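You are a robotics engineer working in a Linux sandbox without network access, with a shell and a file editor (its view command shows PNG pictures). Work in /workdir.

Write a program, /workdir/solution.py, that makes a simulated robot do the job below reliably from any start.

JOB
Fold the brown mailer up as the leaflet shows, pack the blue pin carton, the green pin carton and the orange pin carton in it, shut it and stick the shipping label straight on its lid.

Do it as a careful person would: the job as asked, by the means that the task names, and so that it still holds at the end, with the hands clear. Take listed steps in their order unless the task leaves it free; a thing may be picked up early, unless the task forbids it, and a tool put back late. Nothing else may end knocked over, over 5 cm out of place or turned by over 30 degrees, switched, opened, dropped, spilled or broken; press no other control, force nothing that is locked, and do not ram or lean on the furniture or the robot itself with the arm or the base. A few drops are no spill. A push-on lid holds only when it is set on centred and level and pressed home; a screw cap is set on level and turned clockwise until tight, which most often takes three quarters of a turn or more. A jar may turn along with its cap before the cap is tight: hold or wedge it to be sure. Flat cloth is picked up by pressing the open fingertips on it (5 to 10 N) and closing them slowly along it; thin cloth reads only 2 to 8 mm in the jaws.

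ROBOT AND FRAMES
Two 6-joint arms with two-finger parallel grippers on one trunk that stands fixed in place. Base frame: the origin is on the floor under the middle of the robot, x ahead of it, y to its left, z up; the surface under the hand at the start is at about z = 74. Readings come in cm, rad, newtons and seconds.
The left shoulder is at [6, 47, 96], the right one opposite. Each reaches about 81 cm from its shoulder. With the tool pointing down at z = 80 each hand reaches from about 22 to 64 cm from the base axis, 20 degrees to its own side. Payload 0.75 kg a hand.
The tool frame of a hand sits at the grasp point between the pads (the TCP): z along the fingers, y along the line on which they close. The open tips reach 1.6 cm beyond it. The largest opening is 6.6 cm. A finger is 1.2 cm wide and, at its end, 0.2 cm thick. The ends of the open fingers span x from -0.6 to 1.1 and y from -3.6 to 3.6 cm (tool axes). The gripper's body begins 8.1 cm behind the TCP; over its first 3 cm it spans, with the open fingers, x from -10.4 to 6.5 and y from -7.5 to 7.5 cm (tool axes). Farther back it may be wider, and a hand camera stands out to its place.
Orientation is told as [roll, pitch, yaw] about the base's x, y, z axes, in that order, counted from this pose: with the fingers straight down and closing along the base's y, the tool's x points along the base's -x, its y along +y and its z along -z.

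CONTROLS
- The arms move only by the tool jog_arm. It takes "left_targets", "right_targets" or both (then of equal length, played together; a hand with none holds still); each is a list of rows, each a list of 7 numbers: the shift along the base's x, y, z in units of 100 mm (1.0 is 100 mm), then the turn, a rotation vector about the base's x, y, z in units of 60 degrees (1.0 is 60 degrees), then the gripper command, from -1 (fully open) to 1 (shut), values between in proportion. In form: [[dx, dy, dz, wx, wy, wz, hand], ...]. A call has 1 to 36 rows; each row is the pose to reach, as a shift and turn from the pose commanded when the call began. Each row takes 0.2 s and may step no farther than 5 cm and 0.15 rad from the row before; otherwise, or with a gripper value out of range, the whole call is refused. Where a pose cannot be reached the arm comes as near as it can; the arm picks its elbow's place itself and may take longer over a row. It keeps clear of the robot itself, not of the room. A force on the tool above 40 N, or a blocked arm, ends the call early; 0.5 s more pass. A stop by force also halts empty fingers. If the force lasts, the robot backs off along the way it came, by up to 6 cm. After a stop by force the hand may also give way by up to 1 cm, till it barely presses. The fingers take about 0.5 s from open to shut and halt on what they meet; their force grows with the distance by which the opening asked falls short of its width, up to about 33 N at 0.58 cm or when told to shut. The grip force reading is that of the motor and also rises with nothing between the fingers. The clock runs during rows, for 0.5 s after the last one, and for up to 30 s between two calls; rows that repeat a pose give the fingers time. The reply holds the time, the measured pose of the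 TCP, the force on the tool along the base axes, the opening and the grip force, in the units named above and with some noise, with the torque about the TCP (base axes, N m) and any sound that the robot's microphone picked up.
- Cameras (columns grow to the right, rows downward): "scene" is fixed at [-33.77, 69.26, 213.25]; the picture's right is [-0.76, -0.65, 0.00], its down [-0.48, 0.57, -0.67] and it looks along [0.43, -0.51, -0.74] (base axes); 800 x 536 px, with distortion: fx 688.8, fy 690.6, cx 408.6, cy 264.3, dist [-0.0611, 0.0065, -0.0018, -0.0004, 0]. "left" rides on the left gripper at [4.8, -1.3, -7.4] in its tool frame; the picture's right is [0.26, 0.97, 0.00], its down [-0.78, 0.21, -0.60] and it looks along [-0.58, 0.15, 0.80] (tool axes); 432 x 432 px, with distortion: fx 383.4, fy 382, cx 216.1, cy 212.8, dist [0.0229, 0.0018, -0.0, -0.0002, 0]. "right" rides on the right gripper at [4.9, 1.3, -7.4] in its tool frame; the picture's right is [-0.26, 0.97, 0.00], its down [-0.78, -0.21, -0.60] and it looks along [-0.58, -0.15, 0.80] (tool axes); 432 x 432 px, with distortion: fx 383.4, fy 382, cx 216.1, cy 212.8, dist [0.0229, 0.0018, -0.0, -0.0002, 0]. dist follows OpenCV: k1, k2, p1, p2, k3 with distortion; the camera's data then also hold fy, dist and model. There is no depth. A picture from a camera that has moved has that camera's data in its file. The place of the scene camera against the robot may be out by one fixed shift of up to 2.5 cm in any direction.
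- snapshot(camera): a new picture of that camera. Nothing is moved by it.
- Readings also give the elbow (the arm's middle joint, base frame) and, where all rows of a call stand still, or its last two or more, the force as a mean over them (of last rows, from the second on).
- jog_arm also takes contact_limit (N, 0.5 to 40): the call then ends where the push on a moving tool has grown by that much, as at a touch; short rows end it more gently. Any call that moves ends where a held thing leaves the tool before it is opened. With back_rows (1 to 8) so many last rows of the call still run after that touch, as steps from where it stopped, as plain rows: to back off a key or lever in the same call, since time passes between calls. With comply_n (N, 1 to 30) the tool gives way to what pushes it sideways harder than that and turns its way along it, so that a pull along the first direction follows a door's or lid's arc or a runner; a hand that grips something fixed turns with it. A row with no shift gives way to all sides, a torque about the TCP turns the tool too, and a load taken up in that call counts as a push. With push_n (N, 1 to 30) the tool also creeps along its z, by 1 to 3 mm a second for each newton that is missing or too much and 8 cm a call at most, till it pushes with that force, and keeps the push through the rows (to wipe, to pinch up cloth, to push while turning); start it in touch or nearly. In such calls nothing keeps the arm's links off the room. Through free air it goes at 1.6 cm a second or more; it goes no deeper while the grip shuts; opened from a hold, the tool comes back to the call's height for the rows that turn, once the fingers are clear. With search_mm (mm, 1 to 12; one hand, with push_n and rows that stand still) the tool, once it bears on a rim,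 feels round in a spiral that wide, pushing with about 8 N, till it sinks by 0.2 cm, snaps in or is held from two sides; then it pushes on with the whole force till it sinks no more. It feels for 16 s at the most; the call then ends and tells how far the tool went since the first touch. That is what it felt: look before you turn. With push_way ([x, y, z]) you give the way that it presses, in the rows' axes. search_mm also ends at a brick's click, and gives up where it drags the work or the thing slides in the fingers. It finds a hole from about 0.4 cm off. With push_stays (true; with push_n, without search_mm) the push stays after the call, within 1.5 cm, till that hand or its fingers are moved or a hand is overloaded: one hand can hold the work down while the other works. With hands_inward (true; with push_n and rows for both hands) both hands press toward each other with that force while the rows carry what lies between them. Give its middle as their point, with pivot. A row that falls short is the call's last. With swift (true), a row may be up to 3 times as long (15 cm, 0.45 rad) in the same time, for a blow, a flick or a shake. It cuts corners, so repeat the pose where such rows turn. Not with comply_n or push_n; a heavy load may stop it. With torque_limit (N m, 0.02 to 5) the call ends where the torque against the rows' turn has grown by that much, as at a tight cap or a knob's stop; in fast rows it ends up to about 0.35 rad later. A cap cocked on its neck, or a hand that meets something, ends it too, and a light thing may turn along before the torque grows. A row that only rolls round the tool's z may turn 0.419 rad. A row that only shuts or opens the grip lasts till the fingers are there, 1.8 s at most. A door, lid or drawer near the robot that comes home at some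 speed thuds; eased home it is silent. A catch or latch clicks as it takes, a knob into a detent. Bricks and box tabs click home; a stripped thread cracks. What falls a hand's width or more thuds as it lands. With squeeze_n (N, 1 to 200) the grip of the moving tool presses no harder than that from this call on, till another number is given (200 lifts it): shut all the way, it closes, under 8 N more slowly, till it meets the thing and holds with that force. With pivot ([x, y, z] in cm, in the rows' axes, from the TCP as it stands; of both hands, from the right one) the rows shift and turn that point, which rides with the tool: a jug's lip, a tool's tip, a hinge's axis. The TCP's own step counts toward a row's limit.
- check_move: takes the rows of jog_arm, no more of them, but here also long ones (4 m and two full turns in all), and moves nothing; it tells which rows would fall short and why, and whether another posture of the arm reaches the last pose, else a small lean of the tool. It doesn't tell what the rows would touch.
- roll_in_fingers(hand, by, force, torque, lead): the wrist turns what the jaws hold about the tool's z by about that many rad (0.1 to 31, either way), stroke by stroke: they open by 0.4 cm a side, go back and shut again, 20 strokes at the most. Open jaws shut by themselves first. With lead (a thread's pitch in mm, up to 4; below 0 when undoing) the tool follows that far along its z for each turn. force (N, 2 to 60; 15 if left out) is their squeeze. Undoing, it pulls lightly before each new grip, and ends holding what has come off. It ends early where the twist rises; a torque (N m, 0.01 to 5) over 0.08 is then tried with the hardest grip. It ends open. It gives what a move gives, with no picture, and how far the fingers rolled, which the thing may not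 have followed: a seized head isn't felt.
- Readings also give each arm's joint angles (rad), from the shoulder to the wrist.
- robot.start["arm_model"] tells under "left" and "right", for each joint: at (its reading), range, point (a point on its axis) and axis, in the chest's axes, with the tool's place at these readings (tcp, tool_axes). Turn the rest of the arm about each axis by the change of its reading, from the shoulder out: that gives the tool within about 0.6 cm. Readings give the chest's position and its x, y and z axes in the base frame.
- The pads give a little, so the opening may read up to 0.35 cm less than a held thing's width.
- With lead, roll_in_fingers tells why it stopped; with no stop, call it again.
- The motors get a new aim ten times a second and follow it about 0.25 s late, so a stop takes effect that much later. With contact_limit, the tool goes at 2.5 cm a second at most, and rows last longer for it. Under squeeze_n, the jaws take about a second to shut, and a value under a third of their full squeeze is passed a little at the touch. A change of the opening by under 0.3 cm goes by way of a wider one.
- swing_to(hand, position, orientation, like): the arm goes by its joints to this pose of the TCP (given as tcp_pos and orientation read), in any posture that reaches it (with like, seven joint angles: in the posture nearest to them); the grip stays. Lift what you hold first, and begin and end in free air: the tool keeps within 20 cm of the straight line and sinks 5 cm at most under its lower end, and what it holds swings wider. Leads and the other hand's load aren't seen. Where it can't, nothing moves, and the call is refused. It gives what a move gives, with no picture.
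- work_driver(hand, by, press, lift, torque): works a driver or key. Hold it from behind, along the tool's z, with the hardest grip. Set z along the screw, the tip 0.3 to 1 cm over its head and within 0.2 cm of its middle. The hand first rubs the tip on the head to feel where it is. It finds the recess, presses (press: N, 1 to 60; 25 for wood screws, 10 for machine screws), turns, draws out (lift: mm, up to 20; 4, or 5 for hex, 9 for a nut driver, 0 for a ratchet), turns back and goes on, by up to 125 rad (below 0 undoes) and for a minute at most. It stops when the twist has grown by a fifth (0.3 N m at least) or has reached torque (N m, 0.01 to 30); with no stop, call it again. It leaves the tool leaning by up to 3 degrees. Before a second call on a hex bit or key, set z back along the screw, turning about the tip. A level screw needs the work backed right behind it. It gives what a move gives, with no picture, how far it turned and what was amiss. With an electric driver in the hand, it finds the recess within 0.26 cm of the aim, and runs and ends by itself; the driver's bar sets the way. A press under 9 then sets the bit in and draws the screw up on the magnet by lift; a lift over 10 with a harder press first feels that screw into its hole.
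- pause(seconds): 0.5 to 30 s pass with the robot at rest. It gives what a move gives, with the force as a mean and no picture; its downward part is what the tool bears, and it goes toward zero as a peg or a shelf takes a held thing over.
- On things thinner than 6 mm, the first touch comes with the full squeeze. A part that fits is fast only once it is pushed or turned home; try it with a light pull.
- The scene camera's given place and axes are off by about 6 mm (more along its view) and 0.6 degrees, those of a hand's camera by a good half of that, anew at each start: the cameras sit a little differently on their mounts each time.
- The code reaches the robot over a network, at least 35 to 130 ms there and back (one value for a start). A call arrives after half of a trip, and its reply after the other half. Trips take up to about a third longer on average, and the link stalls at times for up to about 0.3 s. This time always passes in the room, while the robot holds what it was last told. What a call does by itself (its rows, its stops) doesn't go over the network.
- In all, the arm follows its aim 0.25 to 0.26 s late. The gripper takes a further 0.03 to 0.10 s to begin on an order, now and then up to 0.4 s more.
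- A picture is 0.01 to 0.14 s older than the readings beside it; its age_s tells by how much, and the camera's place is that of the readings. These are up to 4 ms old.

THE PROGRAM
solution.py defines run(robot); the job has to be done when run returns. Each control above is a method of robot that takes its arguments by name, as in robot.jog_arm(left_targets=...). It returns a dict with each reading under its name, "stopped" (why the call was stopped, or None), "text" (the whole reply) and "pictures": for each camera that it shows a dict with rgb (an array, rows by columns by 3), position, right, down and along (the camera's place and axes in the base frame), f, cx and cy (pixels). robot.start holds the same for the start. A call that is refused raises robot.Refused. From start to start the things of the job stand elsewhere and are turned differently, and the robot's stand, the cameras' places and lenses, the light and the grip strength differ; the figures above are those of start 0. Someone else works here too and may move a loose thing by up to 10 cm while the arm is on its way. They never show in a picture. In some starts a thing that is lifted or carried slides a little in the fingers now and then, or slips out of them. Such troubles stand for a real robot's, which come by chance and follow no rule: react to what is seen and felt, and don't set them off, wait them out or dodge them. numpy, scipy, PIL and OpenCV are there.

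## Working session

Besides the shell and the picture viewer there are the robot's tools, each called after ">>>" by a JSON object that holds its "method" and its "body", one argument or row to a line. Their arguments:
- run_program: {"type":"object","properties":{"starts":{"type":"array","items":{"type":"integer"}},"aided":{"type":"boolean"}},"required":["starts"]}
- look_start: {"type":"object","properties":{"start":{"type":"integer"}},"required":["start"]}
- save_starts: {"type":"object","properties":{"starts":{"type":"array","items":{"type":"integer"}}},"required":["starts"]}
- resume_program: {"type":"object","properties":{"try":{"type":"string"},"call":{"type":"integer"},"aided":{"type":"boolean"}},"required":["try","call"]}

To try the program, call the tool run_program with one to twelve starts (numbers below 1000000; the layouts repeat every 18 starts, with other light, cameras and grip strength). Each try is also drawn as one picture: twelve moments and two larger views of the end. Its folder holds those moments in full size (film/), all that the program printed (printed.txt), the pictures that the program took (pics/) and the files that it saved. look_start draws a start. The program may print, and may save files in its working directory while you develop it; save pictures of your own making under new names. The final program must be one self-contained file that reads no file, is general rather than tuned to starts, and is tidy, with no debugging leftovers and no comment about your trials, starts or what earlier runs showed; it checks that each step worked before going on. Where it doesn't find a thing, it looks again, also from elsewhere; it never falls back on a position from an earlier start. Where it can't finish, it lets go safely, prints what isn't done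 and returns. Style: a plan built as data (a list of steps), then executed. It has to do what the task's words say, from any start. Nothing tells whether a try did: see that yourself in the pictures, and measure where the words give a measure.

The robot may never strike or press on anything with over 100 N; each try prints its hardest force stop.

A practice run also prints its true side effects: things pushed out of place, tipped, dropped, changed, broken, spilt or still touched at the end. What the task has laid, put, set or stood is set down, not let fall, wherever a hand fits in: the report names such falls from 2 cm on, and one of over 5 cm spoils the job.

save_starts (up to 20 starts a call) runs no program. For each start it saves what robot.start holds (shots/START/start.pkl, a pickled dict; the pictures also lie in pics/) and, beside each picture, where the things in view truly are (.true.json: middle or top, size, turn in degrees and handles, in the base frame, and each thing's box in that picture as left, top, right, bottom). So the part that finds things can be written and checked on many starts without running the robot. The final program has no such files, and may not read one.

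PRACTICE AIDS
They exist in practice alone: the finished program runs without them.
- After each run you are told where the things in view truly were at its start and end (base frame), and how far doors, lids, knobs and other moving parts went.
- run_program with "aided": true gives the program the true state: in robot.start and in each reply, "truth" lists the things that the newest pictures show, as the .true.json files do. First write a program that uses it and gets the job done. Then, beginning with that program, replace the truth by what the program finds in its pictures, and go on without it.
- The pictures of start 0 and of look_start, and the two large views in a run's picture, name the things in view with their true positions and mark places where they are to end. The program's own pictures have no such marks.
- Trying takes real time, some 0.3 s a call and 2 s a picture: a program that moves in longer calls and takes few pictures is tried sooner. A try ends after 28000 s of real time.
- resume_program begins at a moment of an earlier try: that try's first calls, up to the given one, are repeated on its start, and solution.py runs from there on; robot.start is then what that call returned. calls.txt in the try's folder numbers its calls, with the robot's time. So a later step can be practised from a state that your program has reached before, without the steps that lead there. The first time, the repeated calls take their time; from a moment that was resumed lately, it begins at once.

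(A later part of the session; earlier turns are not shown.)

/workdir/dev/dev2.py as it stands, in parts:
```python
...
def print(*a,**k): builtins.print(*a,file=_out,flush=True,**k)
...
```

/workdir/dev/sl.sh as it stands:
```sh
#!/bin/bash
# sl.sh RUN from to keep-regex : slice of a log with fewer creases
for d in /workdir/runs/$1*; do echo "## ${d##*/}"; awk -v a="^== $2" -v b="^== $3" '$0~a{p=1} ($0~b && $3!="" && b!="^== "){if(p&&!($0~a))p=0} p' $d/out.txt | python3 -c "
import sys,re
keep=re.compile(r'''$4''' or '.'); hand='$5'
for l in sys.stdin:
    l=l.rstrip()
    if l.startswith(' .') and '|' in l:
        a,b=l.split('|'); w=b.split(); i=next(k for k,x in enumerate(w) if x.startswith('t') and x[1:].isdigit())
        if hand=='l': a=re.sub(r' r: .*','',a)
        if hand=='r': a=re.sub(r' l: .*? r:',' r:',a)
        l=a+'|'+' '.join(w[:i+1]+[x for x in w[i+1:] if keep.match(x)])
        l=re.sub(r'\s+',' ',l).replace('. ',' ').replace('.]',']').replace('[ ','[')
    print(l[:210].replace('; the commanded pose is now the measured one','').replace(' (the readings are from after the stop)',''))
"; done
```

```bash
cd /workdir/dev; for d in /workdir/runs/086_*; do echo "## $d"; awk '/^== (crease_back|take_front|square_walls|roll_side|shift_tray|lock_side)/{s=$2; p=1} /^LOOK/ && p && (s ~ /crease_back|take_front|square_walls/){match($0,/back=[^ ]*/); b=substr($0,RSTART,RLENGTH); match($0,/front=[^ ]*/); printf "%s:%s,%s ", substr(s,1,2) substr(s,14,1), b, substr($0,RSTART,RLENGTH)} /^== (fold_ear|roll_side|shift_tray|raise)/{p=0} END{print ""}' $d/out.txt | sed 's/back=/b/g; s/front=/f/g'; done
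```

```text
## /workdir/runs/086_start0
cr:, ta:b77-0,f89-1 sqr:b92+1,f85+0 sql:b90-0,f87-0 sql:b90-1,f87+2 sql:b90-1,f85+2 
## /workdir/runs/086_start1
cr:, ta:b78-0,f88-0 sqr:b92+0,f84-0 sql:b90-0,f84-0 sql:b90-0,f85+1 sql:b90-1,f84+2 sql:b90-1,f84+2 
## /workdir/runs/086_start10
cr:, ta:b77-0,f88-1 sqr:b91-0,f84+0 sql:b89-1,f86+1 
## /workdir/runs/086_start13
cr:, ta:b78+0,f87-1 sqr:b91-0,f84-0 sql:b89+0,f88+0 sql:b89-0,f87+0 
## /workdir/runs/086_start14
cr:, ta:b76-0,f89-2 sqr:b91-0,f87+0 sql:b89-0,f86-0 
## /workdir/runs/086_start16
cr:, ta:b76+0,f89+0 sqr:b91+0,f84+0 sql:b89+0,f87-0 
## /workdir/runs/086_start5

## /workdir/runs/086_start7
cr:, ta:b79+8,f88-1 sqr:b92+0,f83-0 sqr:b92+0,f85-0 sqr:b81+0,f87+0 sqr:b82-1,f87+0 sql:b83+0,f88+0 sql:b83+1,f88-0 
```

```bash
cd /workdir/dev; ./sl.sh 086_start0 square_walls_left shift_tray_37 'L[oit][=~]|back|front' l | grep -v '^LOOK' | awk '/^==/{s=$2} s!~/raise|shift/' | cut -c1-150 | head -90; ./sl.sh 086_start7 square_walls_right+ roll_side_right+ 'back|front' r | head -20
```

```text
## 086_start0
== square_walls_left call 222 t 365.6
 .[223] square_walls:552 l: e[0.3 -0.2 -0.2] F[3 -3 0] w3.98|[41.3 -1.5] y2 t0 front=87 back=90 Lo~84 Li=24
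== roll_side_left call 225 t 368.9
 .[226] roll_side:590 l: e[0.1 0.1 -0.1] F[4 -1 -2] w0.95|[41.3 -1.5] y2 t0 front=87 back=90 Lo~84 Li=24
 .[227] roll_side:591 l: e[0 0.3 -0.4] F[-0 2 -2] w6.53|[41.2 -1.5] y2 t0 front=87 back~90 Lo=90 Li=24
 .[228] roll_side:593 l: e[0.4 0.4 -0 ] F[-3 4 3] w5.69|[41.3 -1.5] y2 t0 front=87 back~90 Lo=90 Lt=11 Li=56
 .[229] roll_side:593 l: e[0.3 -0 0.2] F[-3 3 2] w5.42|[41.3 -1.5] y2 t0 front=87 back~90 Lo=90 Lt=13 Li=84
 .[230] roll_side:593 l: e[0.1 -0.1 0.2] F[-3 4 3] w3.64|[41.3 -1.5] y2 t0 front=87 back~90 Lo=90 Lt=10 Li=122
 .[231] roll_side:593 l: e[-0.2 -0.4 0.3] F[-3 4 4] w2.02|[41.4 -1.7] y1 t0 front=87 back~90 Lo=90 Lt=16 Li=138
 .[232] roll_side:595 l: e[-1 -0.5 -0.5] F[-4 3 3] w1.55|[41.4 -1.6] y1 t0 front=87 back~90 Lo=90 Lt=30 Li=133
 .[233] roll_side:596 l: e[-1.4 -0.3 -1.6] F[-3 -2 19] w0.83|[41.4 -1.6] y1 t0 front=87 back~90 Lo=90 Lt=59 Li=120
 .[234] roll_side:599 l: e[-0.5 -0.7 -0.2] F[3 -8 -3] w2.47|[41.4 -1.6] y1 t0 front=87 back~90 Lo=90 Lt=46 Li=125
== flatten_top_left call 234 t 386.2
 .[235] flatten_top:629 l: e[-0.5 -0.5 -0.1] F[-2 5 1] w4.84|[41.3 -1.6] y1 t0 front=87 back~90 Lo=90 Lt=30 Li=77
 .[236] flatten_top:630 l: e[-0.5 -0.5 -0.2] F[1 3 13] w4.93|[41.3 -1.6] y1 t0 front=87 back~90 Lo=90 Lt=35 Li=77
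 .[237] flatten_top:632 l: e[-0.2 -0.2 -0.1] F[2 2 9] w4.9|[41.3 -1.6] y1 t0 front=87 back~90 Lo=90 Lt=54 Li=77
 .[238] flatten_top:632 l: e[-0 0 -0.4] F[6 2 19] w5.02|[41.3 -1.6] y1 t0 front=87 back~90 Lo=90 Lt=89 Li=76
 .[239] flatten_top:632 l: e[0 -0.1 -0.1] F[-1 7 26] w5.0|[41.3 -1.6] y1 t0 front=87 back~90 Lo=90 Lt=87 Li=77
 .[240] flatten_top:632 l: e[-0 0 -0.1] F[-3 8 27] w5.0|[41.3 -1.6] y1 t0 front=87 back~90 Lo=90 Lt=90 Li=75
 .[241] flatten_top:632 l: e[0.1 -0.2 0.1] F[4 -0 6] w4.91|[41.3 -1.6] y1 t0 front=87 back~90 Lo=90 Lt=84 Li=76
 .[242] flatten_top:633 l: e[-0.3 -0.4 -0.2] F[-0 -0 -2] w4.84|[41.3 -1.6] y1 t0 front=87 back~90 Lo=90 Lt=49 Li=76
 .[243] flatten_top:634 l: e[-0.1 -0.3 0.1] F[2 1 -0] w4.88|[41.4 -1.6] y1 t0 front=87 back~90 Lo=90 Lt=49 Li=76
== lock_side_left call 243 t 401.6
 .[244] lock_side:640 l: e[-0.5 -0.5 -0 ] F[-3 2 1] w2.12|[41.6 -1.9] y0 t0 front=87 back~90 Lo=90 Lt=63 Li=113
 .[245] lock_side:642 l: e[-0.5 -0.4 -0 ] F[-5 2 3] w0.85|[41.6 -1.8] y0 t0 front=87 back~90 Lo=90 Lt=64 Li=116
 .[246] bear_on:610 l: e[-0.4 -0.3 -0.1] F[1 -2 23] w0.92|[41.6 -1.8] y0 t0 front=87 back~90 Lo=90 Lt=68 Li=112
 .[247] bear_on:610 l: e[-0.1 -0 -0.4] F[1 -1 22] w0.88|[41.6 -1.8] y0 t0 front=87 back~90 Lo=90 Lt=69 Li=111
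 .[248] bear_on:610 l: e[0 0 -0.2] F[5 -5 22] w0.94|[41.6 -1.8] y0 t0 front=87 back~90 Lo=90 Lt=71 Li=110
 .[249] bear_on:610 l: e[-0.2 -0.1 -0.7] F[3 -3 22] w0.88|[41.6 -1.8] y0 t0 front=87 back~90 Lo=90 Lt=72 Li=108
 .[250] bear_on:610 l: e[-0 0.1 -0.3] F[6 -8 21] w0.92|[41.6 -1.8] y0 t0 front=87 back~90 Lo=90 Lt=74 Li=107
 .[251] bear_on:610 l: e[-0.2 -0.2 -0.6] F[3 -4 22] w0.86|[41.6 -1.7] y0 t0 front=87 back~90 Lo=90 Lt=75 Li=105
 .[252] bear_on:610 l: e[-0 0.2 -0.5] F[7 -9 20] w1.03|[41.6 -1.7] y0 t0 front=87 back~90 Lo=90 Lt=78 Li=102
 .[253] lock_side:645 l: e[0.1 0.2 -0.7] F[-0 0 -2] w2.97|[41.6 -1.7] y1 t0 front=87 back~90 Lo=90 Lt=77 Li=102
lock side: the left wall has not clicked home
 .[254] recover:890 l: e[0.1 -0.2 0.1] F[-1 -0 1] w5.47|[41.6 -1.7] y1 t0 front=87 back~90 Lo=90 Lt=77 Li=103
 .[255] recover:891 l: e[-0 0.1 -0.4] F[-0 1 -2] w5.47|[41.6 -1.7] y1 t0 front=87 back=90 Lo~90 Lt~77 Li~103
== square_walls_left+ call 255 t 421.1
 .[256] square_walls:552 l: e[0.1 0 -0.2] F[2 -4 1] w5.47|[41.6 -1.7] y1 t0 front=87 back=90 Lo~90 Lt~77 Li~103
   OVERRIDE right top
 .[259] square_walls:556|[41.5 -1.7] y1 t0 front=85 back=90 Lo~90 Lt~77 Li~103
   OVERRIDE left top
== roll_side_left+ call 261 t 426.7
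 .[262] roll_side:590 l: e[0.1 0 -0.1] F[4 -1 -3] w6.46|[41.5 -1.7] y1 t0 front=85 back=90 Lo=90 Lt=76 Li~103
 .[263] roll_side:591 l: e[0.1 0.3 -0.1] F[-2 2 2] w6.46|[41.5 -1.7] y1 t0 front=85 back~90 Lo=90 Lt=76 Li=104
 .[264] roll_side:593 l: e[0.1 0.1 -0.2] F[-3 4 2] w5.69|[41.5 -1.7] y1 t0 front=85 back~90 Lo=90 Lt=75 Li=104
 .[265] roll_side:593 l: e[-0 0.2 -0.1] F[-4 4 1] w5.36|[41.5 -1.7] y1 t0 front=85 back~90 Lo=90 Lt=73 Li=106
 .[266] roll_side:593 l: e[0 0 -0] F[-2 4 1] w3.73|[41.5 -1.8] y1 t0 front=85 back~90 Lo=90 Lt=72 Li=108
 .[267] roll_side:593 l: e[-0.1 0 -0 ] F[-2 3 2] w1.91|[41.6 -1.9] y1 t0 front=85 back~90 Lo=90 Lt=71 Li=108
 .[268] roll_side:595 l: e[-0.5 0 -0.7] F[-3 3 1] w1.06|[41.6 -1.8] y1 t0 front=85 back~90 Lo=90 Lt=69 Li=110
 .[269] roll_side:596 l: e[-1 -0 -1.6] F[0 -0 19] w0.85|[41.6 -1.8] y1 t0 front=84 back~90 Lo=90 Lt=71 Li=109
 .[270] roll_side:599 l: e[0.1 -0.1 -0.3] F[2 -4 -2] w2.41|[41.6 -1.8] y1 t0 front=84 back~90 Lo=90 Lt=69 Li=110
== flatten_top_left+ call 270 t 443.0
 .[271] flatten_top:629 l: e[-0.2 -0.2 -0.1] F[-1 6 2] w4.81|[41.5 -1.8] y1 t0 front=84 back~90 Lo=90 Lt=45 Li=72
 .[272] flatten_top:630 l: e[-0.4 -0.2 -0.3] F[1 3 13] w4.9|[41.5 -1.8] y1 t0 front=84 back~90 Lo=90 Lt=64 Li=72
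 .[273] flatten_top:632 l: e[-0.1 -0.1 -0.2] F[2 0 9] w4.86|[41.5 -1.8] y1 t0 front=84 back~90 Lo=90 Lt=84 Li=72
 .[274] flatten_top:632 l: e[-0 0 -0.1] F[1 8 24] w4.91|[41.5 -1.8] y1 t0 front=84 back~90 Lo=90 Lt=91 Li=72
 .[275] flatten_top:632 l: e[-0 -0 -0.1] F[-3 8 28] w4.93|[41.5 -1.8] y1 t0 front=84 back~90 Lo=90 Lt=91 Li=72
 .[276] flatten_top:632 l: e[-0 0 -0] F[-0 6 28] w4.97|[41.5 -1.8] y1 t0 front=84 back~90 Lo=90 Lt=92 Li=71
 .[277] flatten_top:632 l: e[0.1 -0.1 0.1] F[5 -0 7] w4.86|[41.5 -1.8] y1 t0 front=84 back~90 Lo=90 Lt=87 Li=71
 .[278] flatten_top:633 l: e[-0.1 -0.2 -0.2] F[3 0 -2] w4.81|[41.5 -1.8] y1 t0 front=84 back~90 Lo=90 Lt=53 Li=71
 .[279] flatten_top:634 l: e[0.2 -0 -0 ] F[4 1 -2] w4.82|[41.5 -1.8] y1 t0 front=84 back~90 Lo=90 Lt=53 Li=71
== lock_side_left+ call 279 t 458.1
 .[280] lock_side:640 l: e[-0.4 -0.5 0 ] F[-4 2 0] w2.18|[41.7 -2.2] y0 t0 front=84 back~90 Lo=90 Lt=65 Li=108
 .[281] lock_side:642 l: e[-0.3 -0.3 0 ] F[-6 3 4] w0.86|[41.7 -2.1] y0 t0 front=84 back~90 Lo=90 Lt=68 Li=112
 .[282] bear_on:610 l: e[-0.2 -0.2 0 ] F[-1 -1 22] w0.94|[41.7 -2.1] y0 t0 front=84 back~90 Lo=90 Lt=70 Li=110
 .[283] bear_on:610 l: e[-0.1 -0 -0.5] F[1 -1 22] w0.9|[41.7 -2.1] y0 t0 front=84 back~90 Lo=90 Lt=77 Li=103
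 .[284] bear_on:610 l: e[0 0.1 -0.3] F[6 -5 22] w0.94|[41.7 -2.1] y0 t0 front=84 back~90 Lo=90 Lt=79 Li=102
   ! 285 ['heard: click, click']
 .[285] bear_on:610 l: e[-0.2 -0.1 -0.7] F[4 -4 22] w0.88|[41.7 -2.1] y0 t0 front=84 back~90 Lo=90 Lt=80 Li=100
 .[286] lock_side:645 l: e[-0.1 -0 -0.2] F[2 -5 -1] w3.02|[41.7 -2.1] y0 t0 front=84 back~90 Lo=90 Lt=79 Li=100
## 086_start7
== square_walls_right call 130 t 213.7
 .[131] square_walls:548 r: e[-0.1 -0.3 -0.1] F[-6 -0 2] w0.0 |[42.1 1.9] y0 t0 front=83 back=75
 .[132] square_walls:549 r: e[0.4 -0.2 -0.2] F[5 1 -2] w0.0 |[42.1 1.9] y0 t0 front=83 back=92
LOOK 9 [134] r ok=True flaw=0.010 m=164 sh=0.92 e[0.46 0.19] y0.2 back=92+0 front=83-0
 .[135] square_walls:556 l: e[-0.2 0.1 -0.1] F[-3 2 23] w0.27 |[42.1 1.9] y0 t0 front=85 back=92
LOOK 10 [137] r ok=True flaw=0.011 m=166 sh=0.91 e[0.48 0.21] y0.3 back=92+0 front=85-0
== square_walls_right+ call 167 t 279.1
 .[168] square_walls:552 r: e[0.4 0.1 0.2] F[3 4 1] w5.5 |[42.4 2.4] y2 t0 front=87 back=81
LOOK 11 [170] r ok=True flaw=0.006 m=105 sh=0.81 e[0.39 0.07] y-0.3 back=81+0 front=87+0 Rt=35-6 Rw=4-4
== square_walls_right++ call 200 t 334.6
 .[201] square_walls:552 r: e[0.5 0 0 ] F[3 4 0] w5.5 |[42.4 2.5] y2 t0 front=87 back=82
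LOOK 12 [203] r ok=True flaw=0.005 m=112 sh=0.81 e[0.43 0.18] y-0.2 back=82-1 front=87+0 Ri=72+5 Rt=37-7 Rw=5-4
```

```bash
cd /workdir/dev; cat /tmp/ed1.py | head -20; sed -n 1,339p see.py | grep -n 'def \|^class \|^[A-Z_]* *=' ; python3 - <<'E'
import pickle,glob,numpy as np
for d in sorted(glob.glob('/workdir/runs/086_*')):
    c,L,B=pickle.load(open(d+'/looks.pkl','rb'))
    for l in L:
        if l['step'].startswith(('shut','lay','stick','fold_wings')):
            f=[x for x in l['fit'] if isinstance(x,dict)][0]; t=l['true'][1]
            print(d[-7:],l['step'][:10],len(l['pics']),[round(x,3) if isinstance(x,float) else x for x in l['fit'][2:]],' '.join(f"{k[:1]+k[-2:]}={f[k]:.0f}/{t.get(k,-99):.0f}" for k in('back','lid','tuck','front','left wing')))
E
```

```text
import re
s=open('job.py').read()
def rep(a,b,n=1):
    global s
    assert s.count(a)>=1,a
    s=s.replace(a,b) if n==0 else s.replace(a,b,n)
def func(name,new):
    global s
    m=re.search(rf'^def {name}\(.*?(?=^\S|\Z)',s[s.index(f'def {name}('):].replace(f'def {name}(',f'def {name}(',1),re.S|re.M)
    i=s.index(f'\ndef {name}(')+1; j=re.search(r'\n\n\n',s[i:]); j=i+j.start() if j else len(s)
    s=s[:i]+new.strip('\n')+s[j:]
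func('press','''
def touch_down(job, width, **poses):
    """Lowers the hands onto what lies at about these poses; gives by how much higher each has felt it."""
    arms, heights = job.arms, {}
    arms.go(free=True, **{h: way(shifted(T, 5 * UP), ZERO, width) for h, T in poses.items()})
    arms.go(step=2, **{h: shifted(T, 0.8 * UP) for h, T in poses.items()})
    arms.settle(*poses, within=0.2)
    for _ in range(8):
        arms.go(**{h: shifted(arms.aim[h], -0.25 * UP) for h in poses if h not in heights})
3:def ramp(x, low, high):
7:def sample(image, xy):
12:class Camera:
15:    def __init__(self, hand, start):
21:    def told(data):
24:    def balance(self, pictures):
35:class Picture:
36:    def __init__(self, camera, data):
41:    def place(self):
47:    def kinds(self):
62:    def card_layers(self):
66:    def project(self, points):
75:    def normals(self, points, along, outward):
82:    def slope(self, points, normals):
88:    def twists(self):
95:def outline_samples(spacing=0.6):
110:def half_planes(outline):
119:BOUNDS = [half_planes(panel[3]) for panel in PANELS.values()]
120:NAMES = list(PANELS)
123:def lineage(name):
127:CARRIES = np.array([[crease in lineage(name) for crease in NAMES] for name in NAMES], float)
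130:def first_hit(frames, eye, points, margin=0.0):
142:def find_steps(layers, pixels, normals, reach, rim):
159:def edge_terms(picture, frames, reach, inner):
180:def mismatch(picture, frames):
192:def fit_mailer(pictures, tray, folds, loose, reaches=(24, 16, 10, 6, 4, 3), leeway=2.0, calibrate=False):
245:CAMERA_DOUBT = np.r_[np.radians([1.5, 0.9, 0.9, 3.0, 1.5, 3.0]), [0.2] * 3, [0.005] * 3]
246:PLAY_DOUBT = np.radians([0.15, 0.15, 0.15, 0.3, 0.3, 0.3])
249:def mosaic(pictures, corner, shape, pitch, height, layer):
255:def search_mailer(pictures, folds, middle, span, yaws):
276:def block_layers(picture, name):
283:def search_block(pictures, name, size, middle, span):
289:    def evidence(p):
306:def fit_block(pictures, name, size, T, reaches=(14, 10, 6, 4, 3)):
331:def find_block(pictures, name, size, middle, span):
_start0 fold_wings 2 [{'x': np.float64(0.1937796258913881), 'y': np.float64(0.17419124693509427), 'z': np.float64(0.07610936729409694), 'roll': np.float64(0.20612728773534955), 'pitch': np.float64(0.2252877931483885), 'yaw': np.float64(0.5866984250740634), 'base': np.float64(0.001000073337705628), 'front': np.float64(1.386504965214491), 'back': np.float64(2.045994469015526), 'lid': np.float64(2.7390728211157995), 'tuck': np.float64(2.4672603812806173), 'left front ear': np.float64(4.963187222512181), 'left back ear': np.float64(10.000736613927508), 'left wing': np.float64(8.686637590057149), 'left outer': np.float64(1.431905704922046), 'left top': np.float64(8.565531051163441), 'left inner': np.float64(9.897908014417785), 'right front ear': np.float64(7.607544500099349), 'right back ear': np.float64(10.000736613927508), 'right wing': np.float64(6.391420488300408), 'right outer': np.float64(2.163189727340999), 'right top': np.float64(8.999704581720971), 'right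 inner': np.float64(9.9458286828891)}, np.int64(55), np.float64(0.099), np.float32(1.0213934)] bck=91/90 lid=32/24 tck=54/55 fnt=87/83 lng=90/25
_start0 fold_wings 2 [{'x': np.float64(0.12158121058075119), 'y': np.float64(0.09841293726030374), 'z': np.float64(0.06967222184250037), 'roll': np.float64(0.14655544776464882), 'pitch': np.float64(0.2048955912497854), 'yaw': np.float64(0.26807360238906064), 'base': np.float64(0.0010000717798349125), 'front': np.float64(0.4906688980502336), 'back': np.float64(0.8063737791602796), 'lid': np.float64(1.3589696584844506), 'tuck': np.float64(0.9709409726667213), 'left front ear': np.float64(6.404062975881985), 'left back ear': np.float64(6.356406631070921), 'left wing': np.float64(1.5545686500840052), 'left outer': np.float64(0.6758939835054815), 'left top': np.float64(5.811202854780606), 'left inner': np.float64(6.306047743922049), 'right front ear': np.float64(5.872226274424298), 'right back ear': np.float64(2.672077264628551), 'right wing': np.float64(1.8135510626020186), 'right outer': np.float64(0.6209485408045764), 'right top': np.float64(5.793476509423383), 'right inner': np.float64(6.4337611202032825)}, np.int64(445), np.float64(0.901), np.float32(0.047595568)] bck=91/90 lid=5/5 tck=52/54 fnt=83/83 lng=24/25
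_start0 fold_wings 2 [{'x': np.float64(0.19657301779972414), 'y': np.float64(0.2154423890654353), 'z': np.float64(0.0761256615755327), 'roll': np.float64(0.21549045245254994), 'pitch': np.float64(0.2251792034117213), 'yaw': np.float64(0.8728903473862625), 'base': np.float64(0.0010000733292918893), 'front': np.float64(1.6044045751478853), 'back': np.float64(2.8307770875692975), 'lid': np.float64(4.7351134307966705), 'tuck': np.float64(5.000368306963754), 'left front ear': np.float64(4.142074993868554), 'left back ear': np.float64(5.000368306963754), 'left wing': np.float64(4.524164043366015), 'left outer': np.float64(1.890743604228762), 'left top': np.float64(4.992151826016752), 'left inner': np.float64(5.0002985586866995), 'right front ear': np.float64(3.9752340084821163), 'right back ear': np.float64(5.000368306963754), 'right wing': np.float64(6.118403700309017), 'right outer': np.float64(1.526238666593466), 'right top': np.float64(4.474816570245465), 'right inner': np.float64(4.680989978450536)}, np.int64(44), np.float64(0.074), np.float32(1.12313)] bck=95/91 lid=13/1 tck=52/54 fnt=85/83 lng=96/27
_start0 fold_wings 2 [{'x': np.float64(0.16295162771239521), 'y': np.float64(0.10495293757457944), 'z': np.float64(0.06962025679214928), 'roll': np.float64(0.1519601187973341), 'pitch': np.float64(0.2059051463166566), 'yaw': np.float64(0.3956941063422512), 'base': np.float64(0.0010000718668579948), 'front': np.float64(0.9246385812086767), 'back': np.float64(0.9802512126939454), 'lid': np.float64(1.4662163348156445), 'tuck': np.float64(0.8416912679612681), 'left front ear': np.float64(6.637938610860543), 'left back ear': np.float64(9.570241420624436), 'left wing': np.float64(1.4802801944668944), 'left outer': np.float64(0.7214371280328086), 'left top': np.float64(5.877267805826476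), 'left inner': np.float64(5.979029564620759), 'right front ear': np.float64(2.5425557160259427), 'right back ear': np.float64(2.636622039233587), 'right wing': np.float64(1.7991297662551862), 'right outer': np.float64(0.6025074224405524), 'right top': np.float64(5.711038886722683), 'right inner': np.float64(6.030327338926175)}, np.int64(274), np.float64(0.881), np.float32(0.021945404)] bck=91/91 lid=1/1 tck=52/54 fnt=83/83 lng=26/27
_start0 fold_wings 2 [{'x': np.float64(0.16400947994832965), 'y': np.float64(0.1233613485288011), 'z': np.float64(0.0691670731172235), 'roll': np.float64(0.15334943489310346), 'pitch': np.float64(0.209924786903917), 'yaw': np.float64(0.2919817930907654), 'base': np.float64(0.0010000721822325022), 'front': np.float64(0.9416115394194545), 'back': np.float64(0.7824469109756411), 'lid': np.float64(0.9347976732559342), 'tuck': np.float64(0.6142215226174719), 'left front ear': np.float64(4.167498922208904), 'left back ear': np.float64(4.9460617429915645), 'left wing': np.float64(1.944865759430417), 'left outer': np.float64(0.7596356415005252), 'left top': np.float64(4.4541863838405495), 'left inner': np.float64(4.949796876312563), 'right front ear': np.float64(4.861608839393665), 'right back ear': np.float64(2.385646256558612), 'right wing': np.float64(1.900434539616767), 'right outer': np.float64(0.6144101103658789), 'right top': np.float64(4.467409371906997), 'right inner': np.float64(4.962419371830655)}, np.int64(330), np.float64(0.959), np.float32(0.0675624)] bck=91/91 lid=24/1 tck=55/54 fnt=84/83 lng=95/95
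_start0 shut_lid+ 2 [{'x': np.float64(0.18260830510536025), 'y': np.float64(0.16905214818573314), 'z': np.float64(0.07488971918530565), 'roll': np.float64(0.19640768309083906), 'pitch': np.float64(0.2206319587651973), 'yaw': np.float64(0.4418609793953135), 'base': np.float64(0.001000072953067893), 'front': np.float64(1.4185327424080862), 'back': np.float64(1.0110626561447513), 'lid': np.float64(1.2683490474963361), 'tuck': np.float64(4.369325276313984), 'left front ear': np.float64(8.665938346700095), 'left back ear': np.float64(9.9239134242328), 'left wing': np.float64(6.305106906772691), 'left outer': np.float64(1.240859013426396), 'left top': np.float64(7.548896296874322), 'left inner': np.float64(7.209083811944187), 'right front ear': np.float64(6.286262106753112), 'right back ear': np.float64(3.2254071017537242), 'right wing': np.float64(3.6499884291224514), 'right outer': np.float64(0.9398277828839273), 'right top': np.float64(8.69274781807458), 'right inner': np.float64(9.976440382247263)}, np.int64(162), np.float64(0.723), np.float32(0.08549448)] bck=96/91 lid=44/66 tck=55/101 fnt=80/84 lng=96/94
_start0 shut_lid++ 2 [{'x': np.float64(0.18759588221375814), 'y': np.float64(0.18350495713818502), 'z': np.float64(0.07609786251960356), 'roll': np.float64(0.20880613595113462), 'pitch': np.float64(0.22151857566026337), 'yaw': np.float64(0.46122999597904085), 'base': np.float64(0.0010000730030628095), 'front': np.float64(1.189136367536291), 'back': np.float64(1.095319713988489), 'lid': np.float64(1.4524191602499859), 'tuck': np.float64(5.033245870815998), 'left front ear': np.float64(9.396569352718247), 'left back ear': np.float64(9.949887846439836), 'left wing': np.float64(7.395643750288012), 'left outer': np.float64(1.3164672446123429), 'left top': np.float64(9.330609708955835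), 'left inner': np.float64(9.567420157784909), 'right front ear': np.float64(6.531171809679079), 'right back ear': np.float64(3.1625807649612416), 'right wing': np.float64(4.203544631842447), 'right outer': np.float64(0.945746104612924), 'right top': np.float64(8.664748894302596), 'right inner': np.float64(9.992030558215141)}, np.int64(123), np.float64(0.549), np.float32(0.12250923)] bck=96/91 lid=44/68 tck=55/101 fnt=80/84 lng=96/94
_start0 shut_lid++ 2 [{'x': np.float64(0.17715083854074892), 'y': np.float64(0.12642699560640147), 'z': np.float64(0.0679594116777355), 'roll': np.float64(0.18989111427110045), 'pitch': np.float64(0.22180972179466027), 'yaw': np.float64(0.287722685677013), 'base': np.float64(0.0010000730724213614), 'front': np.float64(0.8165603089795246), 'back': np.float64(0.7347137416524966), 'lid': np.float64(1.694709226048321), 'tuck': np.float64(2.34025488655026), 'left front ear': np.float64(4.946862600412642), 'left back ear': np.float64(4.768631923475564), 'left wing': np.float64(2.495808247618118), 'left outer': np.float64(0.47516119348937513), 'left top': np.float64(4.88475676084163), 'left inner': np.float64(4.999140175319218), 'right front ear': np.float64(4.953809300158348), 'right back ear': np.float64(1.937939731172195), 'right wing': np.float64(4.498334952141831), 'right outer': np.float64(0.4473187029061002), 'right top': np.float64(4.945828614172175), 'right inner': np.float64(4.999821687280189)}, np.int64(252), np.float64(0.645), np.float32(0.013643367)] bck=90/90 lid=89/78 tck=63/97 fnt=84/84 lng=94/94
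_start0 shut_lid++ 2 [{'x': np.float64(0.1689616072852605), 'y': np.float64(0.13057222649948244), 'z': np.float64(0.07186445235492755), 'roll': np.float64(0.17680422314976615), 'pitch': np.float64(0.21480183108437767), 'yaw': np.float64(0.3205455844837811), 'base': np.float64(0.0010000725243541932), 'front': np.float64(1.3344850989817947), 'back': np.float64(0.8016961232482247), 'lid': np.float64(0.8923217677262504), 'tuck': np.float64(4.385323207286977), 'left front ear': np.float64(4.961661528939167), 'left back ear': np.float64(4.995959723705792), 'left wing': np.float64(4.935185033987928), 'left outer': np.float64(0.64952611150858), 'left top': np.float64(4.902475796638652), 'left inner': np.float64(4.9934897495037704), 'right front ear': np.float64(4.9785408445358525), 'right back ear': np.float64(2.4714289717588214), 'right wing': np.float64(4.898168189092823), 'right outer': np.float64(0.666199285381613), 'right top': np.float64(4.812049507822182), 'right inner': np.float64(4.995473407169459)}, np.int64(242), np.float64(0.92), np.float32(0.068995096)] bck=90/90 lid=78/78 tck=97/97 fnt=85/84 lng=93/94
_start0 shut_lid++ 2 [{'x': np.float64(0.18011102795130907), 'y': np.float64(0.1304170833835493), 'z': np.float64(0.06886525499384703), 'roll': np.float64(0.19422308345664321), 'pitch': np.float64(0.22290203119646768), 'yaw': np.float64(0.29367634920758506), 'base': np.float64(0.0010000731559773747), 'front': np.float64(0.8958801755656599), 'back': np.float64(0.7689202296218814), 'lid': np.float64(0.9053539863086155), 'tuck': np.float64(5.911336631222958), 'left front ear': np.float64(4.953378416809132), 'left back ear': np.float64(4.116415945977941), 'left wing': np.float64(2.811214402050406), 'left outer': np.float64(0.5344217046795859), 'left top': np.float64(4.902466476369795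), 'left inner': np.float64(4.999279106369395), 'right front ear': np.float64(4.968092383427887), 'right back ear': np.float64(4.982070548762911), 'right wing': np.float64(4.286917391501737), 'right outer': np.float64(0.45905462770136135), 'right top': np.float64(4.956943524651246), 'right inner': np.float64(4.9999264228756175)}, np.int64(283), np.float64(0.818), np.float32(0.06866499)] bck=90/90 lid=78/78 tck=89/97 fnt=85/84 lng=94/94
start10 fold_wings 2 [{'x': np.float64(0.1296269602247924), 'y': np.float64(0.11047504576754877), 'z': np.float64(0.0717325075091683), 'roll': np.float64(0.15515889603477387), 'pitch': np.float64(0.2099936132286611), 'yaw': np.float64(0.3124777938308541), 'base': np.float64(0.0010000721352211406), 'front': np.float64(0.5850984443708858), 'back': np.float64(0.608287582297823), 'lid': np.float64(0.841438948107275), 'tuck': np.float64(0.6588155813790775), 'left front ear': np.float64(4.266739970420453), 'left back ear': np.float64(4.304529586549), 'left wing': np.float64(3.1198442134025117), 'left outer': np.float64(0.7553598252742859), 'left top': np.float64(4.096031842091631), 'left inner': np.float64(4.406770214473531), 'right front ear': np.float64(4.917263254721076), 'right back ear': np.float64(3.212615310294096), 'right wing': np.float64(2.5844479594449137), 'right outer': np.float64(0.6406409408947412), 'right top': np.float64(3.955601010922851), 'right inner': np.float64(4.211277938471695)}, np.int64(326), np.float64(0.948), np.float32(0.04835926)] bck=92/88 lid=19/-2 tck=58/58 fnt=81/83 lng=97/94
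start10 shut_lid 2 [{'x': np.float64(0.16068904120252822), 'y': np.float64(0.1230397773280423), 'z': np.float64(0.06995194735944588), 'roll': np.float64(0.18103793461039186), 'pitch': np.float64(0.2114414135421926), 'yaw': np.float64(0.2629822245911457), 'base': np.float64(0.0010000722561818174), 'front': np.float64(0.6244120673035501), 'back': np.float64(0.5997580707313667), 'lid': np.float64(0.8926126237171644), 'tuck': np.float64(10.000736613927508), 'left front ear': np.float64(3.2177431535145002), 'left back ear': np.float64(4.848099662713042), 'left wing': np.float64(4.897940143497324), 'left outer': np.float64(0.4958126064094829), 'left top': np.float64(4.6002500088440295), 'left inner': np.float64(4.993570948479228), 'right front ear': np.float64(4.592189954916621), 'right back ear': np.float64(2.717191944619973), 'right wing': np.float64(4.894241676013659), 'right outer': np.float64(0.4223962597596178), 'right top': np.float64(4.841598434472053), 'right inner': np.float64(4.992156065078633)}, np.int64(298), np.float64(0.832), np.float32(0.0002299587)] bck=91/91 lid=91/91 tck=90/88 fnt=83/83 lng=97/94
< truncated lines 68-75 >
...': np.float64(5.5904876505787), 'left inner': np.float64(5.692047900107101), 'right front ear': np.float64(6.996755794748026), 'right back ear': np.float64(3.0473547229978517), 'right wing': np.float64(1.9654367268478814), 'right outer': np.float64(0.6217725222041091), 'right top': np.float64(6.30737785548022), 'right inner': np.float64(6.165721727068203)}, np.int64(458), np.float64(0.905), np.float32(0.054775618)] bck=91/86 lid=17/-1 tck=58/58 fnt=83/83 lng=92/93
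start14 shut_lid 2 [{'x': np.float64(0.15455285847973443), 'y': np.float64(0.11950712280345017), 'z': np.float64(0.06800814370773042), 'roll': np.float64(0.17680951176631748), 'pitch': np.float64(0.210494180426518), 'yaw': np.float64(0.25889298707864444), 'base': np.float64(0.001000072170680174), 'front': np.float64(0.5026517388522387), 'back': np.float64(0.47411329600792296), 'lid': np.float64(0.8195682204251322), 'tuck': np.float64(10.000736613927508), 'left front ear': np.float64(4.378661956247741), 'left back ear': np.float64(1.937771194389256), 'left wing': np.float64(4.9016441754961635), 'left outer': np.float64(0.3907010100399297), 'left top': np.float64(4.324910492066845), 'left inner': np.float64(4.9883392126583095), 'right front ear': np.float64(1.6934625781872847), 'right back ear': np.float64(2.2736494756116374), 'right wing': np.float64(4.940204670495525), 'right outer': np.float64(0.41015767431620426), 'right top': np.float64(4.658112475935898), 'right inner': np.float64(4.990799974889129)}, np.int64(409), np.float64(0.868), np.float32(0.00013210192)] bck=91/91 lid=91/91 tck=90/88 fnt=83/83 lng=92/93
start14 lay_label 1 [{'x': np.float64(0.23629243087101026), 'y': np.float64(0.1947940093945882), 'z': np.float64(0.0761702532085107), 'roll': np.float64(0.20905719036441955), 'pitch': np.float64(0.22479888386174912), 'yaw': np.float64(0.4196040787376898), 'base': np.float64(0.0010000733010851557), 'front': np.float64(0.7686474587934404), 'back': np.float64(0.784220598349061), 'lid': np.float64(1.830586973014305), 'tuck': np.float64(5.000368306963754), 'left front ear': np.float64(4.604005894801741), 'left back ear': np.float64(1.795840776185624), 'left wing': np.float64(4.89941886875156), 'left outer': np.float64(0.49534716311549537), 'left top': np.float64(4.88416922639178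), 'left inner': np.float64(4.993469935869659), 'right front ear': np.float64(5.000368306963754), 'right back ear': np.float64(5.000368306963754), 'right wing': np.float64(4.993660792751709), 'right outer': np.float64(1.4468474211501419), 'right top': np.float64(4.950389827135501), 'right inner': np.float64(4.999083301897641)}, np.int64(161), np.float64(0.782), np.float32(0.00014715694)] bck=91/91 lid=92/91 tck=90/88 fnt=84/83 lng=92/93
start14 stick_labe 1 [{'x': np.float64(0.22841596342624657), 'y': np.float64(0.1891093288204786), 'z': np.float64(0.0755676083013162), 'roll': np.float64(0.20884689608123608), 'pitch': np.float64(0.220482235819811), 'yaw': np.float64(0.40031196757865517), 'base': np.float64(0.0010000729533242542), 'front': np.float64(0.6992144011852857), 'back': np.float64(0.7245486284281781), 'lid': np.float64(1.2427157931737927), 'tuck': np.float64(5.000368306963754), 'left front ear': np.float64(4.628325591335032), 'left back ear': np.float64(1.6867177268593012), 'left wing': np.float64(4.889069122557447), 'left outer': np.float64(0.4795861839284903), 'left top': np.float64(4.880134081122277), 'left inner': np.float64(4.995159899272594), 'right front ear': np.float64(4.848598683140101), 'right back ear': np.float64(5.000081347019066), 'right wing': np.float64(4.993160043932431), 'right outer': np.float64(1.2227555188816022), 'right top': np.float64(4.648241784353721), 'right inner': np.float64(4.998401791604123)}, np.int64(181), np.float64(0.767), np.float32(0.00021655373)] bck=92/91 lid=91/91 tck=90/88 fnt=83/83 lng=92/93
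start16 fold_wings 2 [{'x': np.float64(0.12790149626170813), 'y': np.float64(0.10863190397391782), 'z': np.float64(0.07102969667795836), 'roll': np.float64(0.15481435234678192), 'pitch': np.float64(0.20846970127268097), 'yaw': np.float64(0.2526677294282444), 'base': np.float64(0.0010000720148696386), 'front': np.float64(0.5282131953436462), 'back': np.float64(0.5094966783004014), 'lid': np.float64(0.7102865577621249), 'tuck': np.float64(0.6708720306219148), 'left front ear': np.float64(6.009062037359611), 'left back ear': np.float64(6.19925201167397), 'left wing': np.float64(2.0829041508847643), 'left outer': np.float64(0.7688914690249155), 'left top': np.float64(6.303497715587538), 'left inner': np.float64(6.6892167173989066), 'right front ear': np.float64(5.241718877645409), 'right back ear': np.float64(2.712999475451493), 'right wing': np.float64(2.286817891830771), 'right outer': np.float64(0.654710596423222), 'right top': np.float64(6.263074564306455), 'right inner': np.float64(7.149203438397544)}, np.int64(408), np.float64(0.907), np.float32(0.03913307)] bck=92/91 lid=23/1 tck=56/56 fnt=82/83 lng=94/93
start16 shut_lid 2 [{'x': np.float64(0.1554384697380282), 'y': np.float64(0.12316106198927126), 'z': np.float64(0.070063241965859), 'roll': np.float64(0.18177381563834524), 'pitch': np.float64(0.21176750265419655), 'yaw': np.float64(0.26242204567752214), 'base': np.float64(0.0010000722781077086), 'front': np.float64(0.5202790738732066), 'back': np.float64(0.514197358737175), 'lid': np.float64(0.8188590541164165), 'tuck': np.float64(10.000736613927508), 'left front ear': np.float64(3.1117960813813306), 'left back ear': np.float64(4.638381206176376), 'left wing': np.float64(4.963804040772854), 'left outer': np.float64(0.49135081246833306), 'left top': np.float64(4.449740636102197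), 'left inner': np.float64(4.993119326768992), 'right front ear': np.float64(1.6860201698728567), 'right back ear': np.float64(1.8567177808102004), 'right wing': np.float64(4.93058882686238), 'right outer': np.float64(0.40972701116666116), 'right top': np.float64(4.675099702544111), 'right inner': np.float64(4.991551699408521)}, np.int64(352), np.float64(0.854), np.float32(0.00035345738)] bck=92/91 lid=91/91 tck=90/88 fnt=83/83 lng=94/93
start16 lay_label 1 [{'x': np.float64(0.2371301321397649), 'y': np.float64(0.2047348179019266), 'z': np.float64(0.07651017958619585), 'roll': np.float64(0.2144028897878011), 'pitch': np.float64(0.22316725046889208), 'yaw': np.float64(0.43081888172715144), 'base': np.float64(0.0010000731645230872), 'front': np.float64(0.6640393077762073), 'back': np.float64(0.7609535595773407), 'lid': np.float64(1.7993271947977232), 'tuck': np.float64(5.000368306963754), 'left front ear': np.float64(2.969279547206376), 'left back ear': np.float64(4.9125876304900515), 'left wing': np.float64(4.955612779677533), 'left outer': np.float64(0.7673468612888158), 'left top': np.float64(4.9649789975330805), 'left inner': np.float64(4.9953763224190135), 'right front ear': np.float64(5.000368306963754), 'right back ear': np.float64(5.000368306963754), 'right wing': np.float64(5.000368306963754), 'right outer': np.float64(1.6525605115471322), 'right top': np.float64(4.822578832482493), 'right inner': np.float64(4.997403186238872)}, np.int64(99), np.float64(0.664), np.float32(0.00021847362)] bck=91/91 lid=92/91 tck=90/88 fnt=84/83 lng=94/93
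start16 lay_label 2 [{'x': np.float64(0.1645603946701385), 'y': np.float64(0.14643826947919852), 'z': np.float64(0.07238560592687023), 'roll': np.float64(0.20137683061436326), 'pitch': np.float64(0.22050203584259626), 'yaw': np.float64(0.3031459722095206), 'base': np.float64(0.001000072953558566), 'front': np.float64(0.5662978542354654), 'back': np.float64(0.44938074555801716), 'lid': np.float64(1.322128979981883), 'tuck': np.float64(4.565324013664204), 'left front ear': np.float64(2.0545501927589043), 'left back ear': np.float64(4.917025390182845), 'left wing': np.float64(3.7411903098836166), 'left outer': np.float64(0.5190841814597145), 'left top': np.float64(3.7140033338989387), 'left inner': np.float64(3.696075521539898), 'right front ear': np.float64(4.980241459713316), 'right back ear': np.float64(4.999791094522261), 'right wing': np.float64(4.996400745375735), 'right outer': np.float64(0.9419040522191929), 'right top': np.float64(4.5701617600068625), 'right inner': np.float64(4.941600888756512)}, np.int64(179), np.float64(0.635), np.float32(0.0005061539)] bck=91/91 lid=93/91 tck=90/88 fnt=84/83 lng=95/93
start16 stick_labe 1 [{'x': np.float64(0.23465070756922135), 'y': np.float64(0.19361704116721049), 'z': np.float64(0.07606044981831692), 'roll': np.float64(0.2165077737158372), 'pitch': np.float64(0.22008113652971578), 'yaw': np.float64(0.4028840318869032), 'base': np.float64(0.0010000729287841842), 'front': np.float64(0.6961955407106388), 'back': np.float64(0.734009608169128), 'lid': np.float64(1.2970984042727125), 'tuck': np.float64(4.974883361779229), 'left front ear': np.float64(2.8288622341449283), 'left back ear': np.float64(4.523738761600987), 'left wing': np.float64(4.8271572528483935), 'left outer': np.float64(0.6211905512321879), 'left top': np.float64(4.8826753269831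), 'left inner': np.float64(4.997212141992354), 'right front ear': np.float64(4.502584399336154), 'right back ear': np.float64(5.0000200052608506), 'right wing': np.float64(4.988815485992089), 'right outer': np.float64(1.2630539977171227), 'right top': np.float64(4.924883971264118), 'right inner': np.float64(4.999532479022919)}, np.int64(111), np.float64(0.642), np.float32(0.000636344)] bck=89/87 lid=94/95 tck=90/84 fnt=82/83 lng=95/93
_start7 fold_wings 2 [{'x': np.float64(0.1218861525652089), 'y': np.float64(0.09491729873951865), 'z': np.float64(0.06825971639839165), 'roll': np.float64(0.14398832676067877), 'pitch': np.float64(0.20445800260377547), 'yaw': np.float64(0.21472585390624907), 'base': np.float64(0.0010000717169780407), 'front': np.float64(0.4541775494618326), 'back': np.float64(0.501060069430455), 'lid': np.float64(0.7475681652486915), 'tuck': np.float64(0.6577368151105514), 'left front ear': np.float64(2.583356475567122), 'left back ear': np.float64(2.709790733493524), 'left wing': np.float64(2.016476499430363), 'left outer': np.float64(0.5957825907091802), 'left top': np.float64(5.756139581910374), 'left inner': np.float64(5.896833764706141), 'right front ear': np.float64(2.360876656859059), 'right back ear': np.float64(2.708358113764582), 'right wing': np.float64(2.6047916120163546), 'right outer': np.float64(0.553258215853082), 'right top': np.float64(5.71234685298815), 'right inner': np.float64(6.003933962609668)}, np.int64(548), np.float64(0.897), np.float32(0.054912783)] bck=92/86 lid=19/-2 tck=59/58 fnt=84/84 lng=94/94
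_start7 shut_lid 2 [{'x': np.float64(0.1528848697407767), 'y': np.float64(0.11860391412035304), 'z': np.float64(0.06783992628532794), 'roll': np.float64(0.17960088654955728), 'pitch': np.float64(0.20841512030129844), 'yaw': np.float64(0.25470831121033666), 'base': np.float64(0.0010000720129997266), 'front': np.float64(0.39654114671909535), 'back': np.float64(0.3834090738856138), 'lid': np.float64(0.7467330860905054), 'tuck': np.float64(10.000736613927508), 'left front ear': np.float64(4.733472848737637), 'left back ear': np.float64(1.84867099514358), 'left wing': np.float64(4.915260036977657), 'left outer': np.float64(0.40377134329354475), 'left top': np.float64(4.422951718494486), 'left inner': np.float64(4.992868047041574), 'right front ear': np.float64(4.7789883561112365), 'right back ear': np.float64(1.8435266282951817), 'right wing': np.float64(4.57049085027246), 'right outer': np.float64(0.38766148123400745), 'right top': np.float64(4.615897032768073), 'right inner': np.float64(4.993122046812549)}, np.int64(356), np.float64(0.848), np.float32(0.00028737824)] bck=91/91 lid=91/91 tck=90/88 fnt=83/83 lng=94/94
_start7 lay_label 1 [{'x': np.float64(0.22834982694415898), 'y': np.float64(0.19402443331368371), 'z': np.float64(0.07569539545018907), 'roll': np.float64(0.21090555846774148), 'pitch': np.float64(0.22177939934871066), 'yaw': np.float64(0.40903146646532706), 'base': np.float64(0.0010000730549337658), 'front': np.float64(0.5791442846052308), 'back': np.float64(0.6447407381527721), 'lid': np.float64(1.600666813112679), 'tuck': np.float64(5.000368306963754), 'left front ear': np.float64(4.841989446189274), 'left back ear': np.float64(1.7386235080541306), 'left wing': np.float64(4.949928818406965), 'left outer': np.float64(0.5149795846764941), 'left top': np.float64(4.887906585334619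), 'left inner': np.float64(4.99582664258679), 'right front ear': np.float64(4.999969494298055), 'right back ear': np.float64(5.000368306963754), 'right wing': np.float64(4.998032202110755), 'right outer': np.float64(1.4084375911606124), 'right top': np.float64(4.8393348401282354), 'right inner': np.float64(4.997712062375485)}, np.int64(128), np.float64(0.715), np.float32(0.00020103395)] bck=91/91 lid=92/91 tck=90/88 fnt=83/83 lng=94/94
_start7 stick_labe 1 [{'x': np.float64(0.22243352424672644), 'y': np.float64(0.1887469986175219), 'z': np.float64(0.07533228092944216), 'roll': np.float64(0.21229465491667723), 'pitch': np.float64(0.21795057045859445), 'yaw': np.float64(0.3965672293723791), 'base': np.float64(0.0010000727500767933), 'front': np.float64(0.5512056986755999), 'back': np.float64(0.6059759049886738), 'lid': np.float64(1.1674301171865993), 'tuck': np.float64(5.000368306963754), 'left front ear': np.float64(4.851571872725181), 'left back ear': np.float64(1.7842843669230755), 'left wing': np.float64(4.959811711996276), 'left outer': np.float64(0.5103743410666655), 'left top': np.float64(4.870057597797421), 'left inner': np.float64(4.997036613478304), 'right front ear': np.float64(4.880155673456533), 'right back ear': np.float64(5.000368306963754), 'right wing': np.float64(4.997947743120258), 'right outer': np.float64(1.1812888203579253), 'right top': np.float64(4.47956129415074), 'right inner': np.float64(4.996912680707066)}, np.int64(167), np.float64(0.773), np.float32(0.00088844256)] bck=91/90 lid=92/92 tck=90/88 fnt=83/83 lng=94/94
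```

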